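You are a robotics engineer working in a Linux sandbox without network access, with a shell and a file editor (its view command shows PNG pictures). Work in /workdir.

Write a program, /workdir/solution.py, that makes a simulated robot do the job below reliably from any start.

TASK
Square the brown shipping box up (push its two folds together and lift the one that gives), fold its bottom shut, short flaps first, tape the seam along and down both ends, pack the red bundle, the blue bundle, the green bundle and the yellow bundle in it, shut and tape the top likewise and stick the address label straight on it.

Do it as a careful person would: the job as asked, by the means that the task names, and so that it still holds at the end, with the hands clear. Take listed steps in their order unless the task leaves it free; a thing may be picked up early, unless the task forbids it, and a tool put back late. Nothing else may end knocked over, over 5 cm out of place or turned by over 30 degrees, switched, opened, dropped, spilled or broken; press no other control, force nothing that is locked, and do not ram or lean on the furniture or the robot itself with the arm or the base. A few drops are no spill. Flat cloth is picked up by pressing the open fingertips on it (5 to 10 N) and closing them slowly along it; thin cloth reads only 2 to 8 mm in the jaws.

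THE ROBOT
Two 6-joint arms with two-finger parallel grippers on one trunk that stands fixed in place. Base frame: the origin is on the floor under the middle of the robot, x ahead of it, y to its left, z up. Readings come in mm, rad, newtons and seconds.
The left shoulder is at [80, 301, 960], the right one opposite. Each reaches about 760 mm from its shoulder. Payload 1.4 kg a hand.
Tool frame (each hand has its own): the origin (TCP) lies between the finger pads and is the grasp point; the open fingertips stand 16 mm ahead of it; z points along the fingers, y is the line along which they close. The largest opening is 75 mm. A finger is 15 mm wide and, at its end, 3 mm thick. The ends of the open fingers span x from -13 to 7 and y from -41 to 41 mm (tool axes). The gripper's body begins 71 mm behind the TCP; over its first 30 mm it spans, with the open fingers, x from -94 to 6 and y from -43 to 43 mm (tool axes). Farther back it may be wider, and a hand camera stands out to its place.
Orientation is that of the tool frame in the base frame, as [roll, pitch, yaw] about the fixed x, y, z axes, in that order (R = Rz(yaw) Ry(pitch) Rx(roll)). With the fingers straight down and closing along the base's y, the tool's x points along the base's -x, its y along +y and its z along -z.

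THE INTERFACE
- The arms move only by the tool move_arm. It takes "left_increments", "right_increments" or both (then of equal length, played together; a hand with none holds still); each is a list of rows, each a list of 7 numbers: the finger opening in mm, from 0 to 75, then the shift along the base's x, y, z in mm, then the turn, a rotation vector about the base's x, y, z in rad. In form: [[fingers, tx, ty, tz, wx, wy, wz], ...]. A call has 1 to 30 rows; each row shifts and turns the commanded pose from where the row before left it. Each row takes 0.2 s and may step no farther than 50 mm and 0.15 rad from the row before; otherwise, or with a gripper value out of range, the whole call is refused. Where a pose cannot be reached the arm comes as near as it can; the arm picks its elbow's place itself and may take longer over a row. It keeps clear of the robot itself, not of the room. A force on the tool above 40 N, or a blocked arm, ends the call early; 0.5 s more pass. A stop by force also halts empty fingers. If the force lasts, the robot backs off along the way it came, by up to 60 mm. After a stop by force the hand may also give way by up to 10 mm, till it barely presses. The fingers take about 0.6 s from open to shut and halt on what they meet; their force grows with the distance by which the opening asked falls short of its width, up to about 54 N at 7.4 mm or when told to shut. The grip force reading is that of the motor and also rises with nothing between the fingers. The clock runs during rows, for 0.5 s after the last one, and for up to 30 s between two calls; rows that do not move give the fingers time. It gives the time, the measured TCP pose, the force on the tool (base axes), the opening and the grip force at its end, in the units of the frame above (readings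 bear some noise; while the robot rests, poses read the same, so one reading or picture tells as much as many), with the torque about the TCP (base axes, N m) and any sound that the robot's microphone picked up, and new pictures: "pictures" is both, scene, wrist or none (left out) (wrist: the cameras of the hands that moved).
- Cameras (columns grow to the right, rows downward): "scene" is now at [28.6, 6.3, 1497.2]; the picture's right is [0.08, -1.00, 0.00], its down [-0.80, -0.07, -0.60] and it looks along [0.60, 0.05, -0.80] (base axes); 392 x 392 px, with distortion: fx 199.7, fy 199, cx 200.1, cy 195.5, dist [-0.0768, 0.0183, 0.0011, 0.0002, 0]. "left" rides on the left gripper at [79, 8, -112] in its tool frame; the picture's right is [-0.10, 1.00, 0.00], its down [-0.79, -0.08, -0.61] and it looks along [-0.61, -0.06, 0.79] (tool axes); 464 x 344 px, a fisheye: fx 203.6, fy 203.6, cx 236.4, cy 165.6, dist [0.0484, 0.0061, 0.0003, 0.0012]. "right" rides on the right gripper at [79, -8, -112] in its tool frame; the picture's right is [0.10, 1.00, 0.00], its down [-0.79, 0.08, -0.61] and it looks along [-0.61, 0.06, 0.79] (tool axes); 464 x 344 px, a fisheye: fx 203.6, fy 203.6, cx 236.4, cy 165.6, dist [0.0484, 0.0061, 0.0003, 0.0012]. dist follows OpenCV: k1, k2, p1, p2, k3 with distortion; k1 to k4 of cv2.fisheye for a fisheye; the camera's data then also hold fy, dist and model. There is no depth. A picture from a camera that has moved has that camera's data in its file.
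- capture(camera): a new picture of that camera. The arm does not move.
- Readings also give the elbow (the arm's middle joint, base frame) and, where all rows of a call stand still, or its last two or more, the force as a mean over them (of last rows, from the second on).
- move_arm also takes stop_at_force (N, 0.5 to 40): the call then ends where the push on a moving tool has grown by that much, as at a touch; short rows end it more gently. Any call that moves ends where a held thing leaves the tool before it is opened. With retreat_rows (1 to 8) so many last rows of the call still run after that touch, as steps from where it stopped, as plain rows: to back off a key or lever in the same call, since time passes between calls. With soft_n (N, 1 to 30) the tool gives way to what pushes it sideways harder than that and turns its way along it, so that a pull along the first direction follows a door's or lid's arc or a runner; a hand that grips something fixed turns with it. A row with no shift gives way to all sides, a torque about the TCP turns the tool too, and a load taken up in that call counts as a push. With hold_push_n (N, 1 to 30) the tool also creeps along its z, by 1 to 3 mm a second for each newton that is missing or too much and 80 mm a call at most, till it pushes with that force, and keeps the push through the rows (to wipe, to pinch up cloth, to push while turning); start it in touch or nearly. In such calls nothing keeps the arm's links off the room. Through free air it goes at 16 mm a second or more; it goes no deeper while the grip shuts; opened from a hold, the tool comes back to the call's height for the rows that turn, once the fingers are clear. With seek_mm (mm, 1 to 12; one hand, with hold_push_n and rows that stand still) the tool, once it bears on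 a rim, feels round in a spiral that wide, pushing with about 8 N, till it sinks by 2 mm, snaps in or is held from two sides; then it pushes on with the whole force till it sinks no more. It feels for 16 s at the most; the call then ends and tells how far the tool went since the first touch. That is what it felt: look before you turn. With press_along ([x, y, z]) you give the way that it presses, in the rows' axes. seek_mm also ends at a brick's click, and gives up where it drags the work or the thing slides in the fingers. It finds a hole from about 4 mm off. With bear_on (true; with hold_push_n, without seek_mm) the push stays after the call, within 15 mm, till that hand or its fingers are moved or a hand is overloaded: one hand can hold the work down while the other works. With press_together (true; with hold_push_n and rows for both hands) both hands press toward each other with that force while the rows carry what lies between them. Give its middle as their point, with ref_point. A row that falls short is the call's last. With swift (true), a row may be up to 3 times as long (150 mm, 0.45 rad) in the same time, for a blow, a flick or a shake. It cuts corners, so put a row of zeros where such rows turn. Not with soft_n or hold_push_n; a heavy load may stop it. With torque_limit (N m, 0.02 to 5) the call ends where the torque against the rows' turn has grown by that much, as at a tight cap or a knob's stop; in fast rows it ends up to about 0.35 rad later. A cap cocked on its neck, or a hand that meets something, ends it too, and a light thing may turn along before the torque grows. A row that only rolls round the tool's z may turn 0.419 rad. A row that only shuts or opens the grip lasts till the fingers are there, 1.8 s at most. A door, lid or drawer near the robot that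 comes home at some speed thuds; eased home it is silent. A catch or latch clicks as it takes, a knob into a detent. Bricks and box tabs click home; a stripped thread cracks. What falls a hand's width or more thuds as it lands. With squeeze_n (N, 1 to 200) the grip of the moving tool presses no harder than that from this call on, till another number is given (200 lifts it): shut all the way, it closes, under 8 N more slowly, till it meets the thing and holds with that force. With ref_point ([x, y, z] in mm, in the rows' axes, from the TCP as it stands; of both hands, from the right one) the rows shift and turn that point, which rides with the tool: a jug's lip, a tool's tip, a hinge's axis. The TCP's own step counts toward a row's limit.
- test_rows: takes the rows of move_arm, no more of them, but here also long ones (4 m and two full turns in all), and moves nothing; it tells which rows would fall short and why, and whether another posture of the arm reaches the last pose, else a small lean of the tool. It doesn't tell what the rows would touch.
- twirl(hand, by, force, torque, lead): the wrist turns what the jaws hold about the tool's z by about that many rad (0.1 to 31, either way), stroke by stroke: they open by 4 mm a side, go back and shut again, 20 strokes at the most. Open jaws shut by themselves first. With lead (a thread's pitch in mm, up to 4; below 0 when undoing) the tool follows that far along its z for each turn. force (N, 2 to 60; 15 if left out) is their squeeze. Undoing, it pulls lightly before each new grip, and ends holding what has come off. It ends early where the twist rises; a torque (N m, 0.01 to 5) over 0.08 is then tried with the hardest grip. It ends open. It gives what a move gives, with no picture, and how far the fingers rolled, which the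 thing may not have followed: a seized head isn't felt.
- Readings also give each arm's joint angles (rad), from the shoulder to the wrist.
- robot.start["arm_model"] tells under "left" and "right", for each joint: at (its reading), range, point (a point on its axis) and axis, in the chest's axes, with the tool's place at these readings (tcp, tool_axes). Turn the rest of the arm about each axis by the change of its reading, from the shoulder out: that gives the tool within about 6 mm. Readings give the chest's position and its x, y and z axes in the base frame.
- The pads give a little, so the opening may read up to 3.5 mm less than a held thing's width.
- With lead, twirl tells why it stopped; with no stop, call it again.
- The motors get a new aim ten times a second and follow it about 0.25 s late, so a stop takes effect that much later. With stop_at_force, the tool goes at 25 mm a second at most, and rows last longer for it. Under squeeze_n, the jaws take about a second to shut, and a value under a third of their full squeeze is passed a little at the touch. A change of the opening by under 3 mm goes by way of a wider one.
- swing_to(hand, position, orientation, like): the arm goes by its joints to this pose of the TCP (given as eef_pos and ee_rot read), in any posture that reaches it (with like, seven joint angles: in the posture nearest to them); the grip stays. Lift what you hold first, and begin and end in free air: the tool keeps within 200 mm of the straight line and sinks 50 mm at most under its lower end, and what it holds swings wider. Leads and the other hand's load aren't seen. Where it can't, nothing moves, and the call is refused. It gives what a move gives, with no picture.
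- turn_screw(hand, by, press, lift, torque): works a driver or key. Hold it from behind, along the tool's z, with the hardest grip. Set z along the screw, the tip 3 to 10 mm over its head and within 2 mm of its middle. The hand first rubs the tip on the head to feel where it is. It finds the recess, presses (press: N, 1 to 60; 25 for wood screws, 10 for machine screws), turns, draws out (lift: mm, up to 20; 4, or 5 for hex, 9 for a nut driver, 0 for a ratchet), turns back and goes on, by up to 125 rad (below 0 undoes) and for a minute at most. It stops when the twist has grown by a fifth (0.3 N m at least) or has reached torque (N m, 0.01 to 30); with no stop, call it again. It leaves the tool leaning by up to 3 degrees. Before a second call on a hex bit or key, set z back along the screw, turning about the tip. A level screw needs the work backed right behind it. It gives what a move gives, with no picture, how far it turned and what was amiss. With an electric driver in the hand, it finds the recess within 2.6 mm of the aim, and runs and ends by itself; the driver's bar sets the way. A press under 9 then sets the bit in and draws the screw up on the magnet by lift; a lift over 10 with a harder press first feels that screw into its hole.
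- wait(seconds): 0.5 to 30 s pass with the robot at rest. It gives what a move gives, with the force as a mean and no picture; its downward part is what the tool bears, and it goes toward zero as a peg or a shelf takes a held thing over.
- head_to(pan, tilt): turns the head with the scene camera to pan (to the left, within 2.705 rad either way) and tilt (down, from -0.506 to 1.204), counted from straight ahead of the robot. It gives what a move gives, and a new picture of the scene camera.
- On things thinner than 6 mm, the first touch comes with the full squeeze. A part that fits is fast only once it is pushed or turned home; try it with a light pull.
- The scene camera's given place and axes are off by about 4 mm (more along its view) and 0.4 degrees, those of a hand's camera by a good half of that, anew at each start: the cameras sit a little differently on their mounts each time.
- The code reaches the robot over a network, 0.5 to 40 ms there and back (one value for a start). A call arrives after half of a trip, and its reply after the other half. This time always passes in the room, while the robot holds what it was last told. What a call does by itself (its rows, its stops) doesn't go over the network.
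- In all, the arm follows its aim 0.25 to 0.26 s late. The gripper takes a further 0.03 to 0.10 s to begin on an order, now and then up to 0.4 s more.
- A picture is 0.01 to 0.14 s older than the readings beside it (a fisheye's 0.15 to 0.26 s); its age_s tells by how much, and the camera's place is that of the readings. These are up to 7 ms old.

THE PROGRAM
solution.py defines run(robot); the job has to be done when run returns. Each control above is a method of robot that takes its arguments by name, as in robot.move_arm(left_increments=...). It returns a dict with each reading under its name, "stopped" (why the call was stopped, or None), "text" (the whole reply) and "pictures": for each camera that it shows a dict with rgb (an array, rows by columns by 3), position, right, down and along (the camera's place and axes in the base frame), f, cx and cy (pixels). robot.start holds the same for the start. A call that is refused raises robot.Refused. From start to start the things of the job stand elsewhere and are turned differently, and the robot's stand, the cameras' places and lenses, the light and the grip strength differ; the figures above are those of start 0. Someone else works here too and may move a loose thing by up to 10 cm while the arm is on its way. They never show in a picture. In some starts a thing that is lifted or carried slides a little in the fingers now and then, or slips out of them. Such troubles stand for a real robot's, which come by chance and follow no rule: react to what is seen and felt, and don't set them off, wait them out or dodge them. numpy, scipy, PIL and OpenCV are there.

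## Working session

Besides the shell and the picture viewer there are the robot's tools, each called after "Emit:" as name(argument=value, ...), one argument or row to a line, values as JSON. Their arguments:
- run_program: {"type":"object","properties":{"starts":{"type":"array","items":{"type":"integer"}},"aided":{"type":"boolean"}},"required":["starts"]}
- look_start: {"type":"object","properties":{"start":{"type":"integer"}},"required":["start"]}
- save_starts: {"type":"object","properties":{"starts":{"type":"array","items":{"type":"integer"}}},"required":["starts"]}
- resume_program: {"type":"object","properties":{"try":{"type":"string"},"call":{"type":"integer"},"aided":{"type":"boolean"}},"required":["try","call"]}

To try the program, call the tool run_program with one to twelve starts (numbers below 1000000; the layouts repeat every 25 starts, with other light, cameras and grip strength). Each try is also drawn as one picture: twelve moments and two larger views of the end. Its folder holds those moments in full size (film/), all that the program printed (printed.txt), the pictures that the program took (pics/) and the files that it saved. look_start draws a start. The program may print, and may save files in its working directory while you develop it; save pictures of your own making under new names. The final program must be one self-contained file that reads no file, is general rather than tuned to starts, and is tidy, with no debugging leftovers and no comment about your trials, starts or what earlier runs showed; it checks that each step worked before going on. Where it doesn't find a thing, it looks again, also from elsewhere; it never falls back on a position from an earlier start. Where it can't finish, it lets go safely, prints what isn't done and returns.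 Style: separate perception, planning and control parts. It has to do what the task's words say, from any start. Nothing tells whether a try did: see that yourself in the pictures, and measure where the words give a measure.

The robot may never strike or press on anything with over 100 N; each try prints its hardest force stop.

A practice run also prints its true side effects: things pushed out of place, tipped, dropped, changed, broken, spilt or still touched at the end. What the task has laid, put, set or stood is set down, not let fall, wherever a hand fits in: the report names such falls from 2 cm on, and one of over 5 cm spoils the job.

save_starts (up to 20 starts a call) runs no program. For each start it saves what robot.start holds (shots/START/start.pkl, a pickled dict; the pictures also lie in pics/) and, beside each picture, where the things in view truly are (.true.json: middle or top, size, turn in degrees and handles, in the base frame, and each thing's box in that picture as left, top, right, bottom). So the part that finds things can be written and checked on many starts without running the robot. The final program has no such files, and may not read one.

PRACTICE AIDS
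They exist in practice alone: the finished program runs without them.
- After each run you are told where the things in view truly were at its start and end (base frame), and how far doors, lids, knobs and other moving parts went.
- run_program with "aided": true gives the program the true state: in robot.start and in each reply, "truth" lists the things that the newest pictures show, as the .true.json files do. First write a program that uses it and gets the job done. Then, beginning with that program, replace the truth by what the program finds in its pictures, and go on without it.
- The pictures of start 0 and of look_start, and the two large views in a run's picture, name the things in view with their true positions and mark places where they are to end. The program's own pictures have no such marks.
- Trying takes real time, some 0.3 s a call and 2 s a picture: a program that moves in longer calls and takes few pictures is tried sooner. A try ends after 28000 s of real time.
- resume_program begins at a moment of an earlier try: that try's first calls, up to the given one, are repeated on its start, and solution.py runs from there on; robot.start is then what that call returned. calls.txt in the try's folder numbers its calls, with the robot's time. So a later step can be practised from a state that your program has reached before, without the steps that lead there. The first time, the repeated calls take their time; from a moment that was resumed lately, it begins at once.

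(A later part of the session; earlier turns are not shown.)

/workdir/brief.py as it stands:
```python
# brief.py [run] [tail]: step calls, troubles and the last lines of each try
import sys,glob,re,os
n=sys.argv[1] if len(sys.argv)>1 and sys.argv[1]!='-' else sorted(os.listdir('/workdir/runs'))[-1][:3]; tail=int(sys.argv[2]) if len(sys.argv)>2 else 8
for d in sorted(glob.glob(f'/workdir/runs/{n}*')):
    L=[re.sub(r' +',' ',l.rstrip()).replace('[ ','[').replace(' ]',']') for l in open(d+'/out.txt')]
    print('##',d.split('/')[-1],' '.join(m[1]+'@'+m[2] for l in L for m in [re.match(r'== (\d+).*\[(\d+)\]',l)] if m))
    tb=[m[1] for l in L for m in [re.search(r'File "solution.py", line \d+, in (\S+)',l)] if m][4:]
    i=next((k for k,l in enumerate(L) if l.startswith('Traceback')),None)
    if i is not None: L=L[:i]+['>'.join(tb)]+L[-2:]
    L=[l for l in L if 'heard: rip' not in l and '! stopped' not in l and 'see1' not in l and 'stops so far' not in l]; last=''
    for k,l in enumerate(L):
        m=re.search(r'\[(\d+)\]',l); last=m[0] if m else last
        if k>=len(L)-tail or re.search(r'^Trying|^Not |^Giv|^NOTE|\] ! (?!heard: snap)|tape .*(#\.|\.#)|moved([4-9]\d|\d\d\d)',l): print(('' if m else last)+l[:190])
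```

Emit:
run_program(
  starts=[7,10],
  aided=true,
)

```text
start 7: the program ran to its end; ended at 710 s after 436 calls; force stops 0; side effects: none; picture: runs/049_start7/film.png
truly, at the start (base frame, mm): red bundle middle [385.0, 399.0, 757.0], turned 132.0 degrees; brown shipping box inside top [335.0, 173.0, 828.0], turned -95.0 degrees; blue bundle middle [354.0, 515.0, 757.0], turned 179.0 degrees; green bundle middle [553.0, 409.0, 757.0], turned 147.0 degrees; yellow bundle middle [568.0, 540.0, 757.0], turned -28.0 degrees; address label middle [324.0, -383.0, 815.0], turned -86.0 degrees; brown shipping box back bottom flap middle [270.0, 8.0, 752.0], turned to 0.0 degrees (shut 90.0, open 0.0); brown shipping box back wall middle [363.0, -1.0, 752.0], turned to 178.0 degrees (shut 90.0, open 0.0); brown shipping box front bottom flap middle [286.0, 177.0, 742.0], turned to 0.0 degrees (shut 90.0, open 0.0); brown shipping box left bottom flap middle [293.0, 212.0, 749.0], turned to 0.0 degrees (shut 90.0, open 0.0); brown shipping box back top flap middle [456.0, -10.0, 752.0], turned to 0.0 degrees (shut 90.0, open 0.0); brown shipping box left wall middle [383.0, 203.0, 749.0], turned to 2.0 degrees (shut 90.0, open 0.0); brown shipping box front top flap middle [473.0, 160.0, 742.0], turned to 0.0 degrees (shut 90.0, open 0.0); brown shipping box left top flap middle [472.0, 195.0, 749.0], turned to 0.0 degrees (shut 90.0, open 0.0); blue tape gun middle [402.0, -191.0, 769.0], turned -9.0 degrees
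truly, at the end (base frame, mm): brown shipping box middle [451.0, 180.0, 792.0], turned 130.0 degrees; red bundle middle [570.0, 239.0, 764.0], turned 132.0 degrees; blue bundle middle [515.0, 189.0, 764.0], turned 132.0 degrees; green bundle middle [581.0, 225.0, 798.0], turned 132.0 degrees; yellow bundle middle [523.0, 174.0, 798.0], turned -49.0 degrees; address label middle [324.0, -383.0, 815.0], turned -86.0 degrees; brown shipping box right top flap middle [467.0, 298.0, 841.0], turned to 88.0 degrees (shut 90.0, open 0.0); brown shipping box right wall middle [438.0, 331.0, 792.0], turned to 88.3 degrees (shut 90.0, open 0.0); brown shipping box back top flap middle [563.0, 279.0, 879.0], turned to 33.4 degrees (shut 90.0, open 0.0); brown shipping box right bottom flap middle [467.0, 298.0, 745.0], turned to 89.7 degrees (shut 90.0, open 0.0); brown shipping box back wall middle [581.0, 294.0, 792.0], turned to 91.7 degrees (shut 90.0, open 0.0); brown shipping box front top flap middle [455.0, 183.0, 886.0], turned to 6.5 degrees (shut 90.0, open 0.0); brown shipping box back bottom flap middle [548.0, 267.0, 742.0], turned to 90.0 degrees (shut 90.0, open 0.0); brown shipping box front bottom flap middle [484.0, 207.0, 742.0], turned to 90.0 degrees (shut 90.0, open 0.0); brown shipping box left top flap middle [566.0, 175.0, 844.0], turned to 83.3 degrees (shut 90.0, open 0.0); brown shipping box left bottom flap middle [565.0, 176.0, 745.0], turned to 89.7 degrees (shut 90.0, open 0.0)
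truly, parts that move: brown shipping box back bottom flap turns from 90 (shut) to 0 (open) degrees: 0 at the start, -1.5 to 90.3 on the way, 90 at the end; brown shipping box back wall turns from 90 (shut) to 0 (open) degrees: 178 at the start, 45 to 178 on the way, 91.7 at the end; brown shipping box front bottom flap turns from 90 (shut) to 0 (open) degrees: 0 at the start, -1.5 to 90.2 on the way, 90 at the end; brown shipping box left bottom flap turns from 90 (shut) to 0 (open) degrees: 0 at the start, 0 to 151.2 on the way, 89.7 at the end; brown shipping box back top flap turns from 90 (shut) to 0 (open) degrees: 0 at the start, -1 to 90.1 on the way, 33.4 at the end; brown shipping box left wall turns from 90 (shut) to 0 (open) degrees: 2 at the start, 2 to 135 on the way, 87.7 at the end; brown shipping box front top flap turns from 90 (shut) to 0 (open) degrees: 0 at the start, -4.2 to 20.3 on the way, 6.5 at the end; brown shipping box left top flap turns from 90 (shut) to 0 (open) degrees: 0 at the start, 0 to 105.2 on the way, 83.3 at the end

start 10: the program ran to its end; ended at 381 s after 227 calls; force stops 0; side effects: ct back bottom is still touched; ct front bottom is still touched; ct gun is still touched; picture: runs/049_start10/film.png
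truly, at the start (base frame, mm): brown shipping box middle [461.0, 156.0, 742.0], turned -91.0 degrees; red bundle middle [490.0, 344.0, 757.0], turned -180.0 degrees; brown shipping box inside top [417.0, 156.0, 828.0], turned -91.0 degrees; blue bundle middle [501.0, 522.0, 757.0], turned 48.0 degrees; green bundle middle [676.0, 424.0, 757.0], turned -177.0 degrees; yellow bundle middle [659.0, 504.0, 757.0], turned 171.0 degrees; address label middle [416.0, -378.0, 815.0], turned -126.0 degrees; brown shipping box back bottom flap middle [365.0, -13.0, 752.0], turned to 0.0 degrees (shut 90.0, open 0.0); brown shipping box front bottom flap middle [367.0, 157.0, 742.0], turned to 0.0 degrees (shut 90.0, open 0.0); brown shipping box back wall middle [459.0, -14.0, 752.0], turned to 178.0 degrees (shut 90.0, open 0.0); brown shipping box left bottom flap middle [372.0, 192.0, 749.0], turned to 0.0 degrees (shut 90.0, open 0.0); brown shipping box left wall middle [462.0, 191.0, 749.0], turned to 2.0 degrees (shut 90.0, open 0.0); brown shipping box back top flap middle [553.0, -15.0, 752.0], turned to 0.0 degrees (shut 90.0, open 0.0); brown shipping box front top flap middle [555.0, 155.0, 742.0], turned to 0.0 degrees (shut 90.0, open 0.0); brown shipping box left top flap middle [552.0, 190.0, 749.0], turned to 0.0 degrees (shut 90.0, open 0.0); blue tape gun middle [538.0, -222.0, 769.0], turned -1.0 degrees
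truly, at the end (base frame, mm): brown shipping box middle [415.0, -43.0, 876.0], turned -22.0 degrees; red bundle middle [343.0, 464.0, 757.0], turned -121.0 degrees; blue bundle middle [501.0, 522.0, 757.0], turned 48.0 degrees; green bundle middle [676.0, 424.0, 757.0], turned -177.0 degrees; yellow bundle middle [659.0, 504.0, 757.0], turned 171.0 degrees; address label middle [416.0, -378.0, 815.0], turned -126.0 degrees; brown shipping box left bottom flap middle [378.0, 65.0, 923.0], turned to 90.0 degrees (shut 90.0, open 0.0); brown shipping box left wall middle [338.0, 83.0, 876.0], turned to 87.7 degrees (shut 90.0, open 0.0); blue tape gun middle [520.0, 15.0, 1101.0], turned -21.0 degrees; brown shipping box front bottom flap middle [431.0, -3.0, 927.0], turned to 89.8 degrees (shut 90.0, open 0.0); brown shipping box back bottom flap middle [471.0, 75.0, 927.0], turned to 90.3 degrees (shut 90.0, open 0.0); brown shipping box back wall middle [487.0, 115.0, 876.0], turned to 92.3 degrees (shut 90.0, open 0.0); brown shipping box left top flap middle [338.0, 83.0, 787.0], turned to 0.0 degrees (shut 90.0, open 0.0); brown shipping box front top flap middle [415.0, -43.0, 783.0], turned to -0.3 degrees (shut 90.0, open 0.0); brown shipping box back top flap middle [487.0, 114.0, 783.0], turned to 2.1 degrees (shut 90.0, open 0.0)
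truly, parts that move: brown shipping box back bottom flap turns from 90 (shut) to 0 (open) degrees: 0 at the start, -1.5 to 90.3 on the way, 90.3 at the end; brown shipping box front bottom flap turns from 90 (shut) to 0 (open) degrees: 0 at the start, -1.5 to 90.3 on the way, 89.8 at the end; brown shipping box back wall turns from 90 (shut) to 0 (open) degrees: 178 at the start, 45 to 178 on the way, 92.3 at the end; brown shipping box left bottom flap turns from 90 (shut) to 0 (open) degrees: 0 at the start, 0 to 150.4 on the way, 90 at the end; brown shipping box left wall turns from 90 (shut) to 0 (open) degrees: 2 at the start, 2 to 135 on the way, 87.7 at the end; brown shipping box back top flap turns from 90 (shut) to 0 (open) degrees: 0 at the start, 0 to 2.9 on the way, 2.1 at the end; brown shipping box front top flap turns from 90 (shut) to 0 (open) degrees: 0 at the start, -0.4 to 0.9 on the way, -0.3 at the end; brown shipping box left top flap turns from 90 (shut) to 0 (open) degrees: 0 at the start, 0 to 0 on the way, 0 at the end
```

```bash
cd /workdir && python3 brief.py - 10
```

```text
## 049_start10 0@0 1@24 2@79 3@99 4@113 5@137 6@148
[151] tape ..........................
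[156] see2 gun [587 -313] -86 moved2 err[-2 4 0]
[156]Trying again: the tape doesn't take hold on the box's end.
[196] tape ..........................
[201] see2 gun [588 -271] -81 moved1 err[-3 3 0]
 [226] STOP stopped in row 17 (right hand): the arm was blocked; the commanded pose is now the measured one
 [227] STOP stopped in row 8 (right hand): the arm was blocked; the commanded pose is now the measured one
[227]tape>start_strip>roll>move>play
[227]<run_path>.Trouble: the robot stopped a move (stopped in row 8 (right hand): the arm was blocked; the commanded pose is now the measured one)
[227]END call 227 real 440 cpu 32
## 049_start7 0@0 1@25 2@76 3@98 4@113 5@136 6@145 7@197 8@235 9@278 10@302 11@327 12@353 13@389 14@411
== 13 folding the top's long flaps [389] t=630
[389]Trying again: a long flap jams.
[411] t=675.7 13: kbf=90 ktf=44 kw=92 box[426.0, -13.0, 792.0] yaw141.0 tilt90 fbf=90 ftf=6 ltf=85 rbf=90 rtf=88 rw=88
== 14 taping the top [411] t=676
[414] tape .........................#
[414]Trying again: the jaws shut to 0 mm on the flap.
[427] tape ..............#...........
[427]tape>bring_box>swing
[427]<run_path>.Trouble: the jaws shut to 0 mm on the flap
[427]END call 436 real 803 cpu 48
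```

```bash
cd /workdir && ls && wc -l src/*.py
```

```text
bak
brief.py
dev.py
dry.py
ed.py
exp
fake.py
fake_eyes.py
fit.py
fk.sh
jerr.py
mk.py
old
out.sh
outs.sh
percept.py
pics
runs
shots
show.py
solution.py
src
start0
tmp
trace.py
zoom.py
   182 src/a_geom.py
   181 src/b_things.py
   122 src/c0_view.py
   149 src/c1_match.py
    97 src/c2_calib.py
    90 src/c3_eyes.py
   155 src/d_planning.py
   160 src/e0_handling.py
   108 src/e1_box.py
   161 src/e2_top.py
   246 src/f_control.py
   178 src/g0_handling.py
   383 src/g1_job.py
  2212 total
```

```bash
cd /workdir && cat src/g1_job.py
```

```text
# ============================================================================
# Control: the steps of the job
# ============================================================================
class Job(Handler):
    def __init__(self, robot):
        super().__init__(robot)
        self.loose, self.gun_home = ["gun", *BUNDLES], None

    def steps(self):
        def shutting(end):
            return [(f"folding the {end}'s short flaps", self.fold_short_flaps),
                    (f"folding the {end}'s long flaps", self.fold_long_flaps),
                    (f"taping the {end}", self.tape)]

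        return [("looking the table over", self.survey),
                ("making room", self.make_room),
                ("squaring the box up", self.square),
                ("standing the box bottom up", self.stand_up),
                *shutting("bottom"),
                ("turning the box over", self.turn_over),
                *((f"packing the {NAMES[name]}", self.pack, name) for name in BUNDLES),
                *shutting("top"),
                ("putting the tape gun back", self.put_gun_back),
                ("sticking the label on", self.label)]

    def survey(self):
        """Find everything, and calibrate the arms on the flat box and the instruction card."""
        rig, scene = self.rig, self.scene
        self.park(*self.arms)
        rig.turn_head(0.0)
        views = self.views()
        self.eyes.survey(views[0])
        for name in NAMES:
            if not self.eyes.find(name, views):
                self.locate(name)
        for goals in self.plan.vantage_points():
            with suppress(NoRoom):
                rig.travel(goals)
                views += [rig.view(hand) for hand in HANDS]
        self.park(*self.arms)
        calibration = Calibration(rig.arms, views, scene.box.foot, scene.places["leaflet"])
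        if np.median(calibration.agreement) < 0.6 or calibration.agreement[0] < 0.5:
            raise Trouble("the cameras' views of the box don't agree")
        rig.adopt(calibration)
        foot, scene.places["leaflet"] = calibration.things(calibration.values)
        scene.put("box", foot)
        views = self.views()
        scene.places["table"] = find_table(views[0])
        for name in NAMES:
            self.eyes.find(name, views)
        self.gun_home = scene.frame("gun")

    def make_room(self):
        """Clear the things from around the flat box, and slide it to where both hands reach it well."""
        self.locate("box")
        foot = self.plan.squaring_place()
        self.clear(self.plan.work_zone() + self.plan.squaring_zone(foot), self.loose)
        for _ in range(3):
            if np.less(gap(self.scene.box.foot, foot), (16, 0.07)).all():
                return
            self.drag("box", self.approach("box", self.plan.slide, foot), 7)
            self.locate("box", *self.arms)
        raise Trouble("the flat box doesn't slide")

    def square(self):
        """Push the folds together, lift the right one, and bend the walls past square so that they stay there."""
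        rig, left, right = self.rig, self.left, self.right
        plan = self.approach("box", self.plan.squaring)
        flat = self.scene.box
        left.push_point, right.push_point = TIP, FOLD_FINGER - 8 * EZ

        def lift(shear, newtons=0.0, down=0.0, up=0.0):
            return flat.foot @ fold_lift(shear, up), flat.foot[:3, :3] @ (0, newtons, -down)

        def hold(newtons):
            return flat.foot @ FOLD_STOP, flat.foot[:3, :3] @ (0, -newtons, -1 - newtons / 12)

        self.reach(plan, flat.foot, 0.15, rest=1)
        rig.settle(left, right)
        self.reach(plan, flat.foot, step=8)
        for newtons in (28, 33):
            for stage, step in (([(2, 0), (2, newtons)], 5), ([(14, newtons)], 6), ([(22, 18), (32, 9), (45, 4)], 8)):
                rig.move({left: [hold(n) for _, n in stage], right: [lift(*s) for s in stage]}, step, rest=3)
            if self.eyes.shear(self.views(), [flat.raised(a) for a in (10, 40)]) > 27:
                break
            rig.move({right: [lift(a, 4) for a in (30, 15, 2)]}, 12)
        else:
            raise Trouble("the box doesn't open")
        rig.move({left: hold(2), right: [lift(a, 2) for a in range(54, 100, 9)] + [lift(100, 1, 3)]}, 12)
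        rig.move({left: [(left.goal, EASE), flat.foot @ shifted(FOLD_STOP, (-10, 45, 50)),
                         flat.foot @ shifted(FOLD_STOP, (-60, 190, 150))]}, 25)
        rig.move({right: [lift(a, 1, 2) for a in range(105, 136, 5)]}, 12)
        rig.wait(4)
        rig.move({right: [lift(a, up=up) for a, up in zip(range(130, 79, -10), (8, 12, 12, 15, 26, 45))]}, 10)
        rig.move({right: shifted(right.goal, (-50, -120, 20))})
        self.eyes.shear(self.views(), [flat.raised(85)])

    def stand_up(self):
        self.clear(self.plan.work_zone() + self.plan.turning_zone(self.scene.box.foot), self.loose)
        self.tip(90, self.plan.feet(10))

    def turn_over(self):
        """Two quarter turns bring the taped bottom down."""
        feet = self.plan.feet(0)
        self.clear(self.plan.work_zone() + self.plan.turning_zone(feet[0][0]), self.loose)
        while self.scene.box.lower != Carton.SHUT:
            self.tip(0 if abs(self.scene.box.yaw) > 10 else 90, feet)

    def tip(self, angle, feet):
        """Squeeze the box between the hands, turn it and set it down."""
        plan = self.approach("box", self.plan.turn, angle, feet)
        before = self.scene.box
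        self.reach(plan, before.foot, step=7)
        for arm in self.arms:
            arm.push_point = NAIL
        for way in ([before.foot], plan.way):
            self.rig.move({t.arm: [(t.at(frame), -7 * t.arm.side * frame[:3, 1]) for frame in way]
                           for t in plan.touches}, 15, rest=2)
        self.rig.press({arm: EASE for arm in self.arms}, rest=2)
        self.scene.box = plan.result
        self.reach(plan, plan.way[-1], 1)
        if angle and self.eyes.stance(self.views(), [plan.result, before.changed(foot=feet[0][0])]):
            raise Trouble("the box didn't turn with the hands")

    def fold(self, plan, pair, angles, newtons, step=12, rest=2):
        """Take each hand with its flap through a row of angles, pushing so hard at each."""
        box = self.scene.box
        self.rig.move({arm: [(box.foot @ folding(box, k, a, *manner), -n * (box.foot @ box.flap(k, a))[:3, 0])
                             for a, n in zip(*rows)]
                       for arm, k, manner, *rows in zip(self.arms, pair, plan.result, angles, newtons)}, step, rest=rest)

    def flap_angle(self, arm, k):
        """How far a flap is folded in, going by the fingertips on it."""
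        out, _, up = apply(inv(self.scene.box.foot @ self.scene.box.flap(k, 0)) @ arm.pose, NAIL)
        return deg(math.atan2(-out, up))

    def fold_short_flaps(self):
        """Crease the short flaps, and tuck a long flap over them while the right hand keeps its flap down."""
        self.bring_box(self.plan.feet(-80), (40, 0.2))
        pair, limit, firmly = (1, 0), (103 if self.scene.packed else 152), (7 if self.scene.packed else 3.5)
        plan = self.approach("box", self.plan.flaps, pair, (-8, -8), (152, limit))
        self.left.push_point = self.right.push_point = NAIL
        angles = np.arange(2, 153, 10)
        newtons = np.interp(angles, (0, 55), (0, 3.5))
        self.fold(plan, pair, (angles, np.minimum(angles, limit)), (newtons, np.where(angles > limit, firmly, newtons)))
        self.rig.wait(4)
        reached = [self.flap_angle(arm, k) for arm, k in zip(self.arms, pair)]
        angles = np.arange(140, 50, -12)
        self.fold(plan, pair, (angles, np.clip(angles, 100, limit)), (0 * angles, 0 * angles + firmly / 2), 15, 0)
        self.scene.box = self.scene.box.changed(upper=(88, 88, 0, 0))
        if reached[0] < 132 or reached[1] < 88:
            raise Trouble(f"the short flaps folded only to {reached[0]:.0f} and {reached[1]:.0f} degrees")
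        self.swing(self.plan.feet(-25)[0][0], tuck=60)

    def bring_box(self, feet, leeway=(32, 0.15)):
        """See to it that the upright box stands near the first of the feet, or at least on one of them."""
        self.locate("box")
        if np.greater(gap(self.scene.box.foot, feet[0][0]), leeway).any():
            if self.scene.box.upper == Carton.SHUT:
                self.tip(0, feet)
            else:
                self.swing(feet[0][0])

    def swing(self, foot, tuck=0):
        """Pinch a flap, fold it in if asked, and turn the box by it."""
        rig, left, right = self.rig, self.left, self.right
        planning = (self.plan.tow, foot) if self.scene.box.upper == Carton.OPEN else (self.plan.pinch, foot, tuck)
        plan = self.approach("box", *planning)
        box = self.scene.box
        self.reach(plan, box.foot, rest=1)
        rig.jaws({left: SHUT}, rows=4)
        if not 1 < left.width < 8:
            raise Trouble(f"the jaws shut to {left.width:.0f} mm on the flap")
        rig.move({left: plan.way[1:5]}, 12, rest=1)
        if not right.idle:
            rig.move({right: [(right.goal, EASE), shifted(right.goal, box.foot[:3, :3] @ (20, -10, 40)),
                              shifted(right.goal, box.foot[:3, :3] @ (150, -10, 50))]}, 20)
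        rig.move({left: plan.way[5:]}, 20, rest=2)
        self.scene.box = plan.result
        rig.jaws({left: plan.touches[0].width})
        rig.move({left: left.goal @ pose(EZ * -55)})

    def fold_long_flaps(self):
        """Crease the long flaps. Over the packed box the left one goes first, to press the springy short flap down."""
        pair, rests = (2, 3), self.scene.box.upper[2:]
        plan = self.approach("box", self.plan.flaps, pair, [rest - 8 for rest in rests], (90, 90))
        self.left.push_point = self.right.push_point = NAIL
        lead = 8 if self.scene.packed else 0
        stages = np.arange(10 + lead)
        shares = np.array([ramp(stages, 0, 9), ramp(stages, lead, lead + 9)])
        angles = np.array([rest + share * (90 - rest) for rest, share in zip(rests, shares)])
        for part in np.split(stages, [lead + 4]):
            self.fold(plan, pair, angles[:, part], 7 * shares[:, part])
            jammed = any(self.flap_angle(arm, k) < a - 18 for arm, k, a in zip(self.arms, pair, angles[:, part[-1]]))
            if jammed:
                self.fold(plan, pair, angles[:, part[-1]::-1] - 8, 0 * angles, 15)
                raise Trouble("a long flap jams")
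        self.rig.wait(4)
        self.fold(plan, pair, [range(80, 20, -10)] * 2, [(2, 1, 0, 0, 0, 0)] * 2, 15, 0)
        self.scene.box = self.scene.box.changed(upper=Carton.AJAR)

    def take_gun(self):
        """Take the gun the way round that taping needs; turn it on the table first if that is out of reach."""
        for zone in (self.plan.work_zone(), []):
            with suppress(NoRoom):
                return self.pick("gun", self.plan.take_gun)
            with suppress(NoRoom):
                self.shift("gun", zone, for_use=True)
        return self.pick("gun", self.plan.take_gun)

    def hold_down(self, plan, newtons):
        self.left.push_point = NAIL
        touch, foot = plan.touches[0], self.scene.box.foot
        ajar = self.scene.box.upper != Carton.SHUT
        self.rig.move({self.left: [touch.at(foot, 0.65), (touch.at(foot, 0.35), -EZ * 6 * ajar),
                                   (touch.at(foot), -EZ * 10 * ajar), (touch.at(foot), -EZ * newtons)]}, 8, rest=2)
        self.scene.box = self.scene.box.changed(upper=Carton.SHUT)

    def roll(self, *stops, step=7):
        """Take the roller through stops (along the seam, height, tilt, push along, push down); tell what was heard."""
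        box, arm = self.scene.box, self.right
        self.rig.heard, arm.push_point = "", apply(inv(arm.grasp), ROLLER)
        self.rig.move({arm: [(box.foot @ rolling(box, *stop) @ arm.grasp, -ahead * box.foot[:3, 0] - down * EZ)
                             for *stop, ahead, down in stops]}, step, rest=2)
        return self.rig.heard

    def tape(self):
        """Lay one strip up the far end, along the seam and down the near end."""
        self.seam()
        self.bring_box(self.plan.feet(-25))
        if not self.right.thing:
            self.take_gun()
        self.start_strip()
        self.finish_strip()
        self.park(self.left)
        self.set_aside(self.right)
        if self.seam().mean() < 0.95:
            raise Trouble("the tape doesn't cover the whole seam")

    def seam(self):
        """Look where the seam is taped. A bit of tape at its far end keeps the flaps shut."""
        self.scene.box = self.scene.box.changed(upper=Carton.AJAR)
        self.park(*self.arms)
        self.scene.box = self.scene.box.changed(upper=Carton.SHUT)
        self.locate("box")
        taped = self.eyes.tape(self.views()[0])
        if not taped[1:4].all():
            self.scene.box = self.scene.box.changed(upper=Carton.AJAR)
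        return taped

    def start_strip(self):
        """While the left hand holds the flaps down, roll up the far end and a short way along the seam."""
        rig, right = self.rig, self.right
        rig.travel({right: self.scene.box.foot @ shifted(rolling(self.scene.box, -170, 20, 80), (0, -60, 0)) @ right.grasp})
        self.hold_down(self.approach("box", self.plan.hold), 17)
        self.locate("box", self.left)
        self.check_grasp(right)
        self.roll((-165, 10, 85, 0, 0), (-160, -57, 85, 0, 0), step=20)
        rig.settle(right)
        for push in (5.5, 6.5, 8):
            self.roll((-136, -57, 85, 0, 0), (-136, -57, 85, push, 0))
            if "rip" in self.roll((-136, -8, 85, push, 0)):
                break
            self.roll((-150, -8, 85, 0, 0), (-150, -57, 85, 0, 0))
        else:
            raise Trouble("the tape doesn't take hold on the box's end")
        self.roll((-138, -4, 85, 0, 0), (-140, 30, 70, 0, 0), (-110, 32, 58, 0, 0), step=12)
        self.roll((-110, 12, 55, 0, 0), (-110, 12, 55, 0, 5), (-60, 12, 55, 0, 5))

    def finish_strip(self):
        """The left hand makes way and holds the box beside the seam; roll on, down the near end, and part the tape."""
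        rig, left, foot = self.rig, self.left, self.scene.box.foot
        beside = self.plan.hold(beside=True)
        rig.move({left: [(shifted(left.goal, foot[:3, :3] @ way), -EZ * push)
                         for way, push in (((-8, 0, 0), 3), ((-45, 15, 8), 0), ((-55, 120, 35), 0))]}, 20)
        left.grip = beside.touches[0].width
        rig.travel({left: beside.touches[0].at(foot, 1)})
        self.hold_down(beside, 17)
        self.roll((110, 12, 42, 0, 5), (120, 14, 40, 0, 2), (135, 14, 40, 0, 0), (155, 10, 40, 0, 0), (150, -14, 40, 0, 0))
        self.roll((136, -14, 40, 0, 0), (136, -14, 40, -5, 0))
        self.roll((136, -60, 40, -5, 0), (136, -60, 40, 0, 0))
        rig.move({self.right: self.plan.parting()}, 15)
        rig.move({left: [(left.goal, EASE), shifted(left.goal, (0, 40, 60))]}, 20)

    def put_gun_back(self):
        self.locate("box")
        if not self.plan.gun_returns(self.gun_home):
            self.tip(0, self.plan.feet(0, aside=70))
        plan = self.pick("gun", lambda: self.plan.move("gun", self.plan.gun_returns(self.gun_home)))
        self.put(self.right, plan.way[0])
        self.locate("gun", self.right)
        if np.greater(gap(self.scene.frame("gun"), self.gun_home), (40, 0.2)).any():
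            raise Trouble("the tape gun isn't back in its place")

    def pack(self, name):
        rig, arm = self.rig, self.left
        self.park(*self.arms)
        self.bring_box([(self.plan.packing_place(), 0)])
        for _ in range(5):
            with suppress(NoRoom):
                self.pick(name, self.plan.take_for_packing, name)
                break
            self.shift(name, [], for_use=True)
        else:
            raise Trouble(f"the {NAMES[name]} can't be taken so that it fits into the box")
        rig.travel({arm: self.scene.box.foot @ choose(self.plan.lowering(arm.grasp), "lower the bundle")[0]})
        self.locate("box", arm)
        way = [self.scene.box.foot @ T for T in choose(self.plan.lowering(arm.grasp), "lower the bundle")]
        rig.move({arm: way[0]})
        rig.settle(arm)
        rig.move({arm: way[1:-1]}, 20, rest=1)
        rig.settle(arm, rounds=1)
        rig.move({arm: shifted(way[-1], -EZ)}, 10, rest=2)
        place = arm.pose @ inv(arm.grasp)
        self.release(arm, arm.width + 10)
        rig.move({arm: way[-2::-1]}, 20, rest=1)
        if not self.eyes.packed(name, [rig.view(arm.name)], pose(place[:3, 3], rz(bearing(place[:3, 0])))):
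            raise Trouble(f"the {NAMES[name]} doesn't show in the box")
        self.loose.remove(name)

    def label(self):
        """Peel the label off its feeder and stick it on one half of the lid, along the seam."""
        self.park(*self.arms)
        self.locate("box")
        if not self.plan.label_plans(self.scene.box):
            self.tip(0, self.plan.label_feet())
        plan = self.approach("feeder", self.plan.take_label)
        self.peel(plan)
        self.stick(*plan.result)
        self.locate("box")
        wanted = self.scene.box.foot @ self.scene.box.lid @ pose(EY * plan.result[1])
        seen = self.eyes.label(self.views(), wanted)
        if seen is None or gap(seen, wanted)[1] > rad(10):
            raise Spoilt("the label doesn't show straight on the lid")

    def peel(self, plan):
        rig, arm, feeder = self.rig, self.right, self.scene.frame("feeder")
        self.reach(plan, feeder, step=8, rest=1)
        rig.settle(arm)
        rig.jaws({arm: SHUT}, rows=5)
        rig.move({arm: [shifted(arm.goal, EZ * up) for up in (8, 50, 110)]}, 7)

    def stick(self, grasp, side, slope):
        """Lay the label's far end on the lid, hold it there while the jaws slide off, and press the rest on."""
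        rig, left, right = self.rig, self.left, self.right
        box = self.scene.box
        rig.travel({right: laying(box, side, slope, 120) @ grasp, left: self.plan.smoothing(30, side + 90).at(box.foot, 2)})
        if self.eyes.label(self.views(), self.scene.frame("feeder")) is not None:
            raise Trouble("the label is still on its feeder")
        self.locate("box", left)
        box = self.scene.box
        rig.move({right: laying(box, side, slope, 100) @ grasp})
        rig.settle(right)
        rig.move({right: [laying(box, side, slope, h) @ grasp for h in (70, 55, 40, 28, 15)]}, 5, rest=2)
        self.smooth(30, side)
        rig.jaws({right: 8}, rows=4)
        back = -unit(right.goal[:3, 2] * (1, 1, 0))
        rig.move({right: shifted(right.goal, 48 * back)}, 4, rest=1)
        rig.move({right: shifted(right.goal, 10 * back + 50 * EZ)}, 12)
        self.park(right)
        for x in (0, -32):
            self.smooth(x, side)
        rig.move({left: [(left.goal, EASE), shifted(left.goal, EZ * 50)]}, 15)
        self.park(left)

    def smooth(self, x, y):
        arm, touch, foot = self.left, self.plan.smoothing(x, y), self.scene.box.foot
        arm.grip, arm.push_point = touch.width, NAIL
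        self.rig.move({arm: [(arm.goal, EASE), shifted(arm.goal, EZ * 25 * arm.push.any()), touch.at(foot, 1)]}, 15)
        self.rig.move({arm: [touch.at(foot), (touch.at(foot), -9 * EZ)]}, 6, rest=4)


def run(robot):
    job = Job(robot)
    steps = job.steps()
    for k, (_, step, *args) in enumerate(steps):
        try:
            job.attempt(step, *args)
        except (Trouble, robot.Refused) as trouble:
            job.let_go()
            print(f"Giving up: {trouble}. Not done: {'; '.join(s[0] for s in steps[k:])}.")
            return
    print("The box is packed, taped and labelled.")
```

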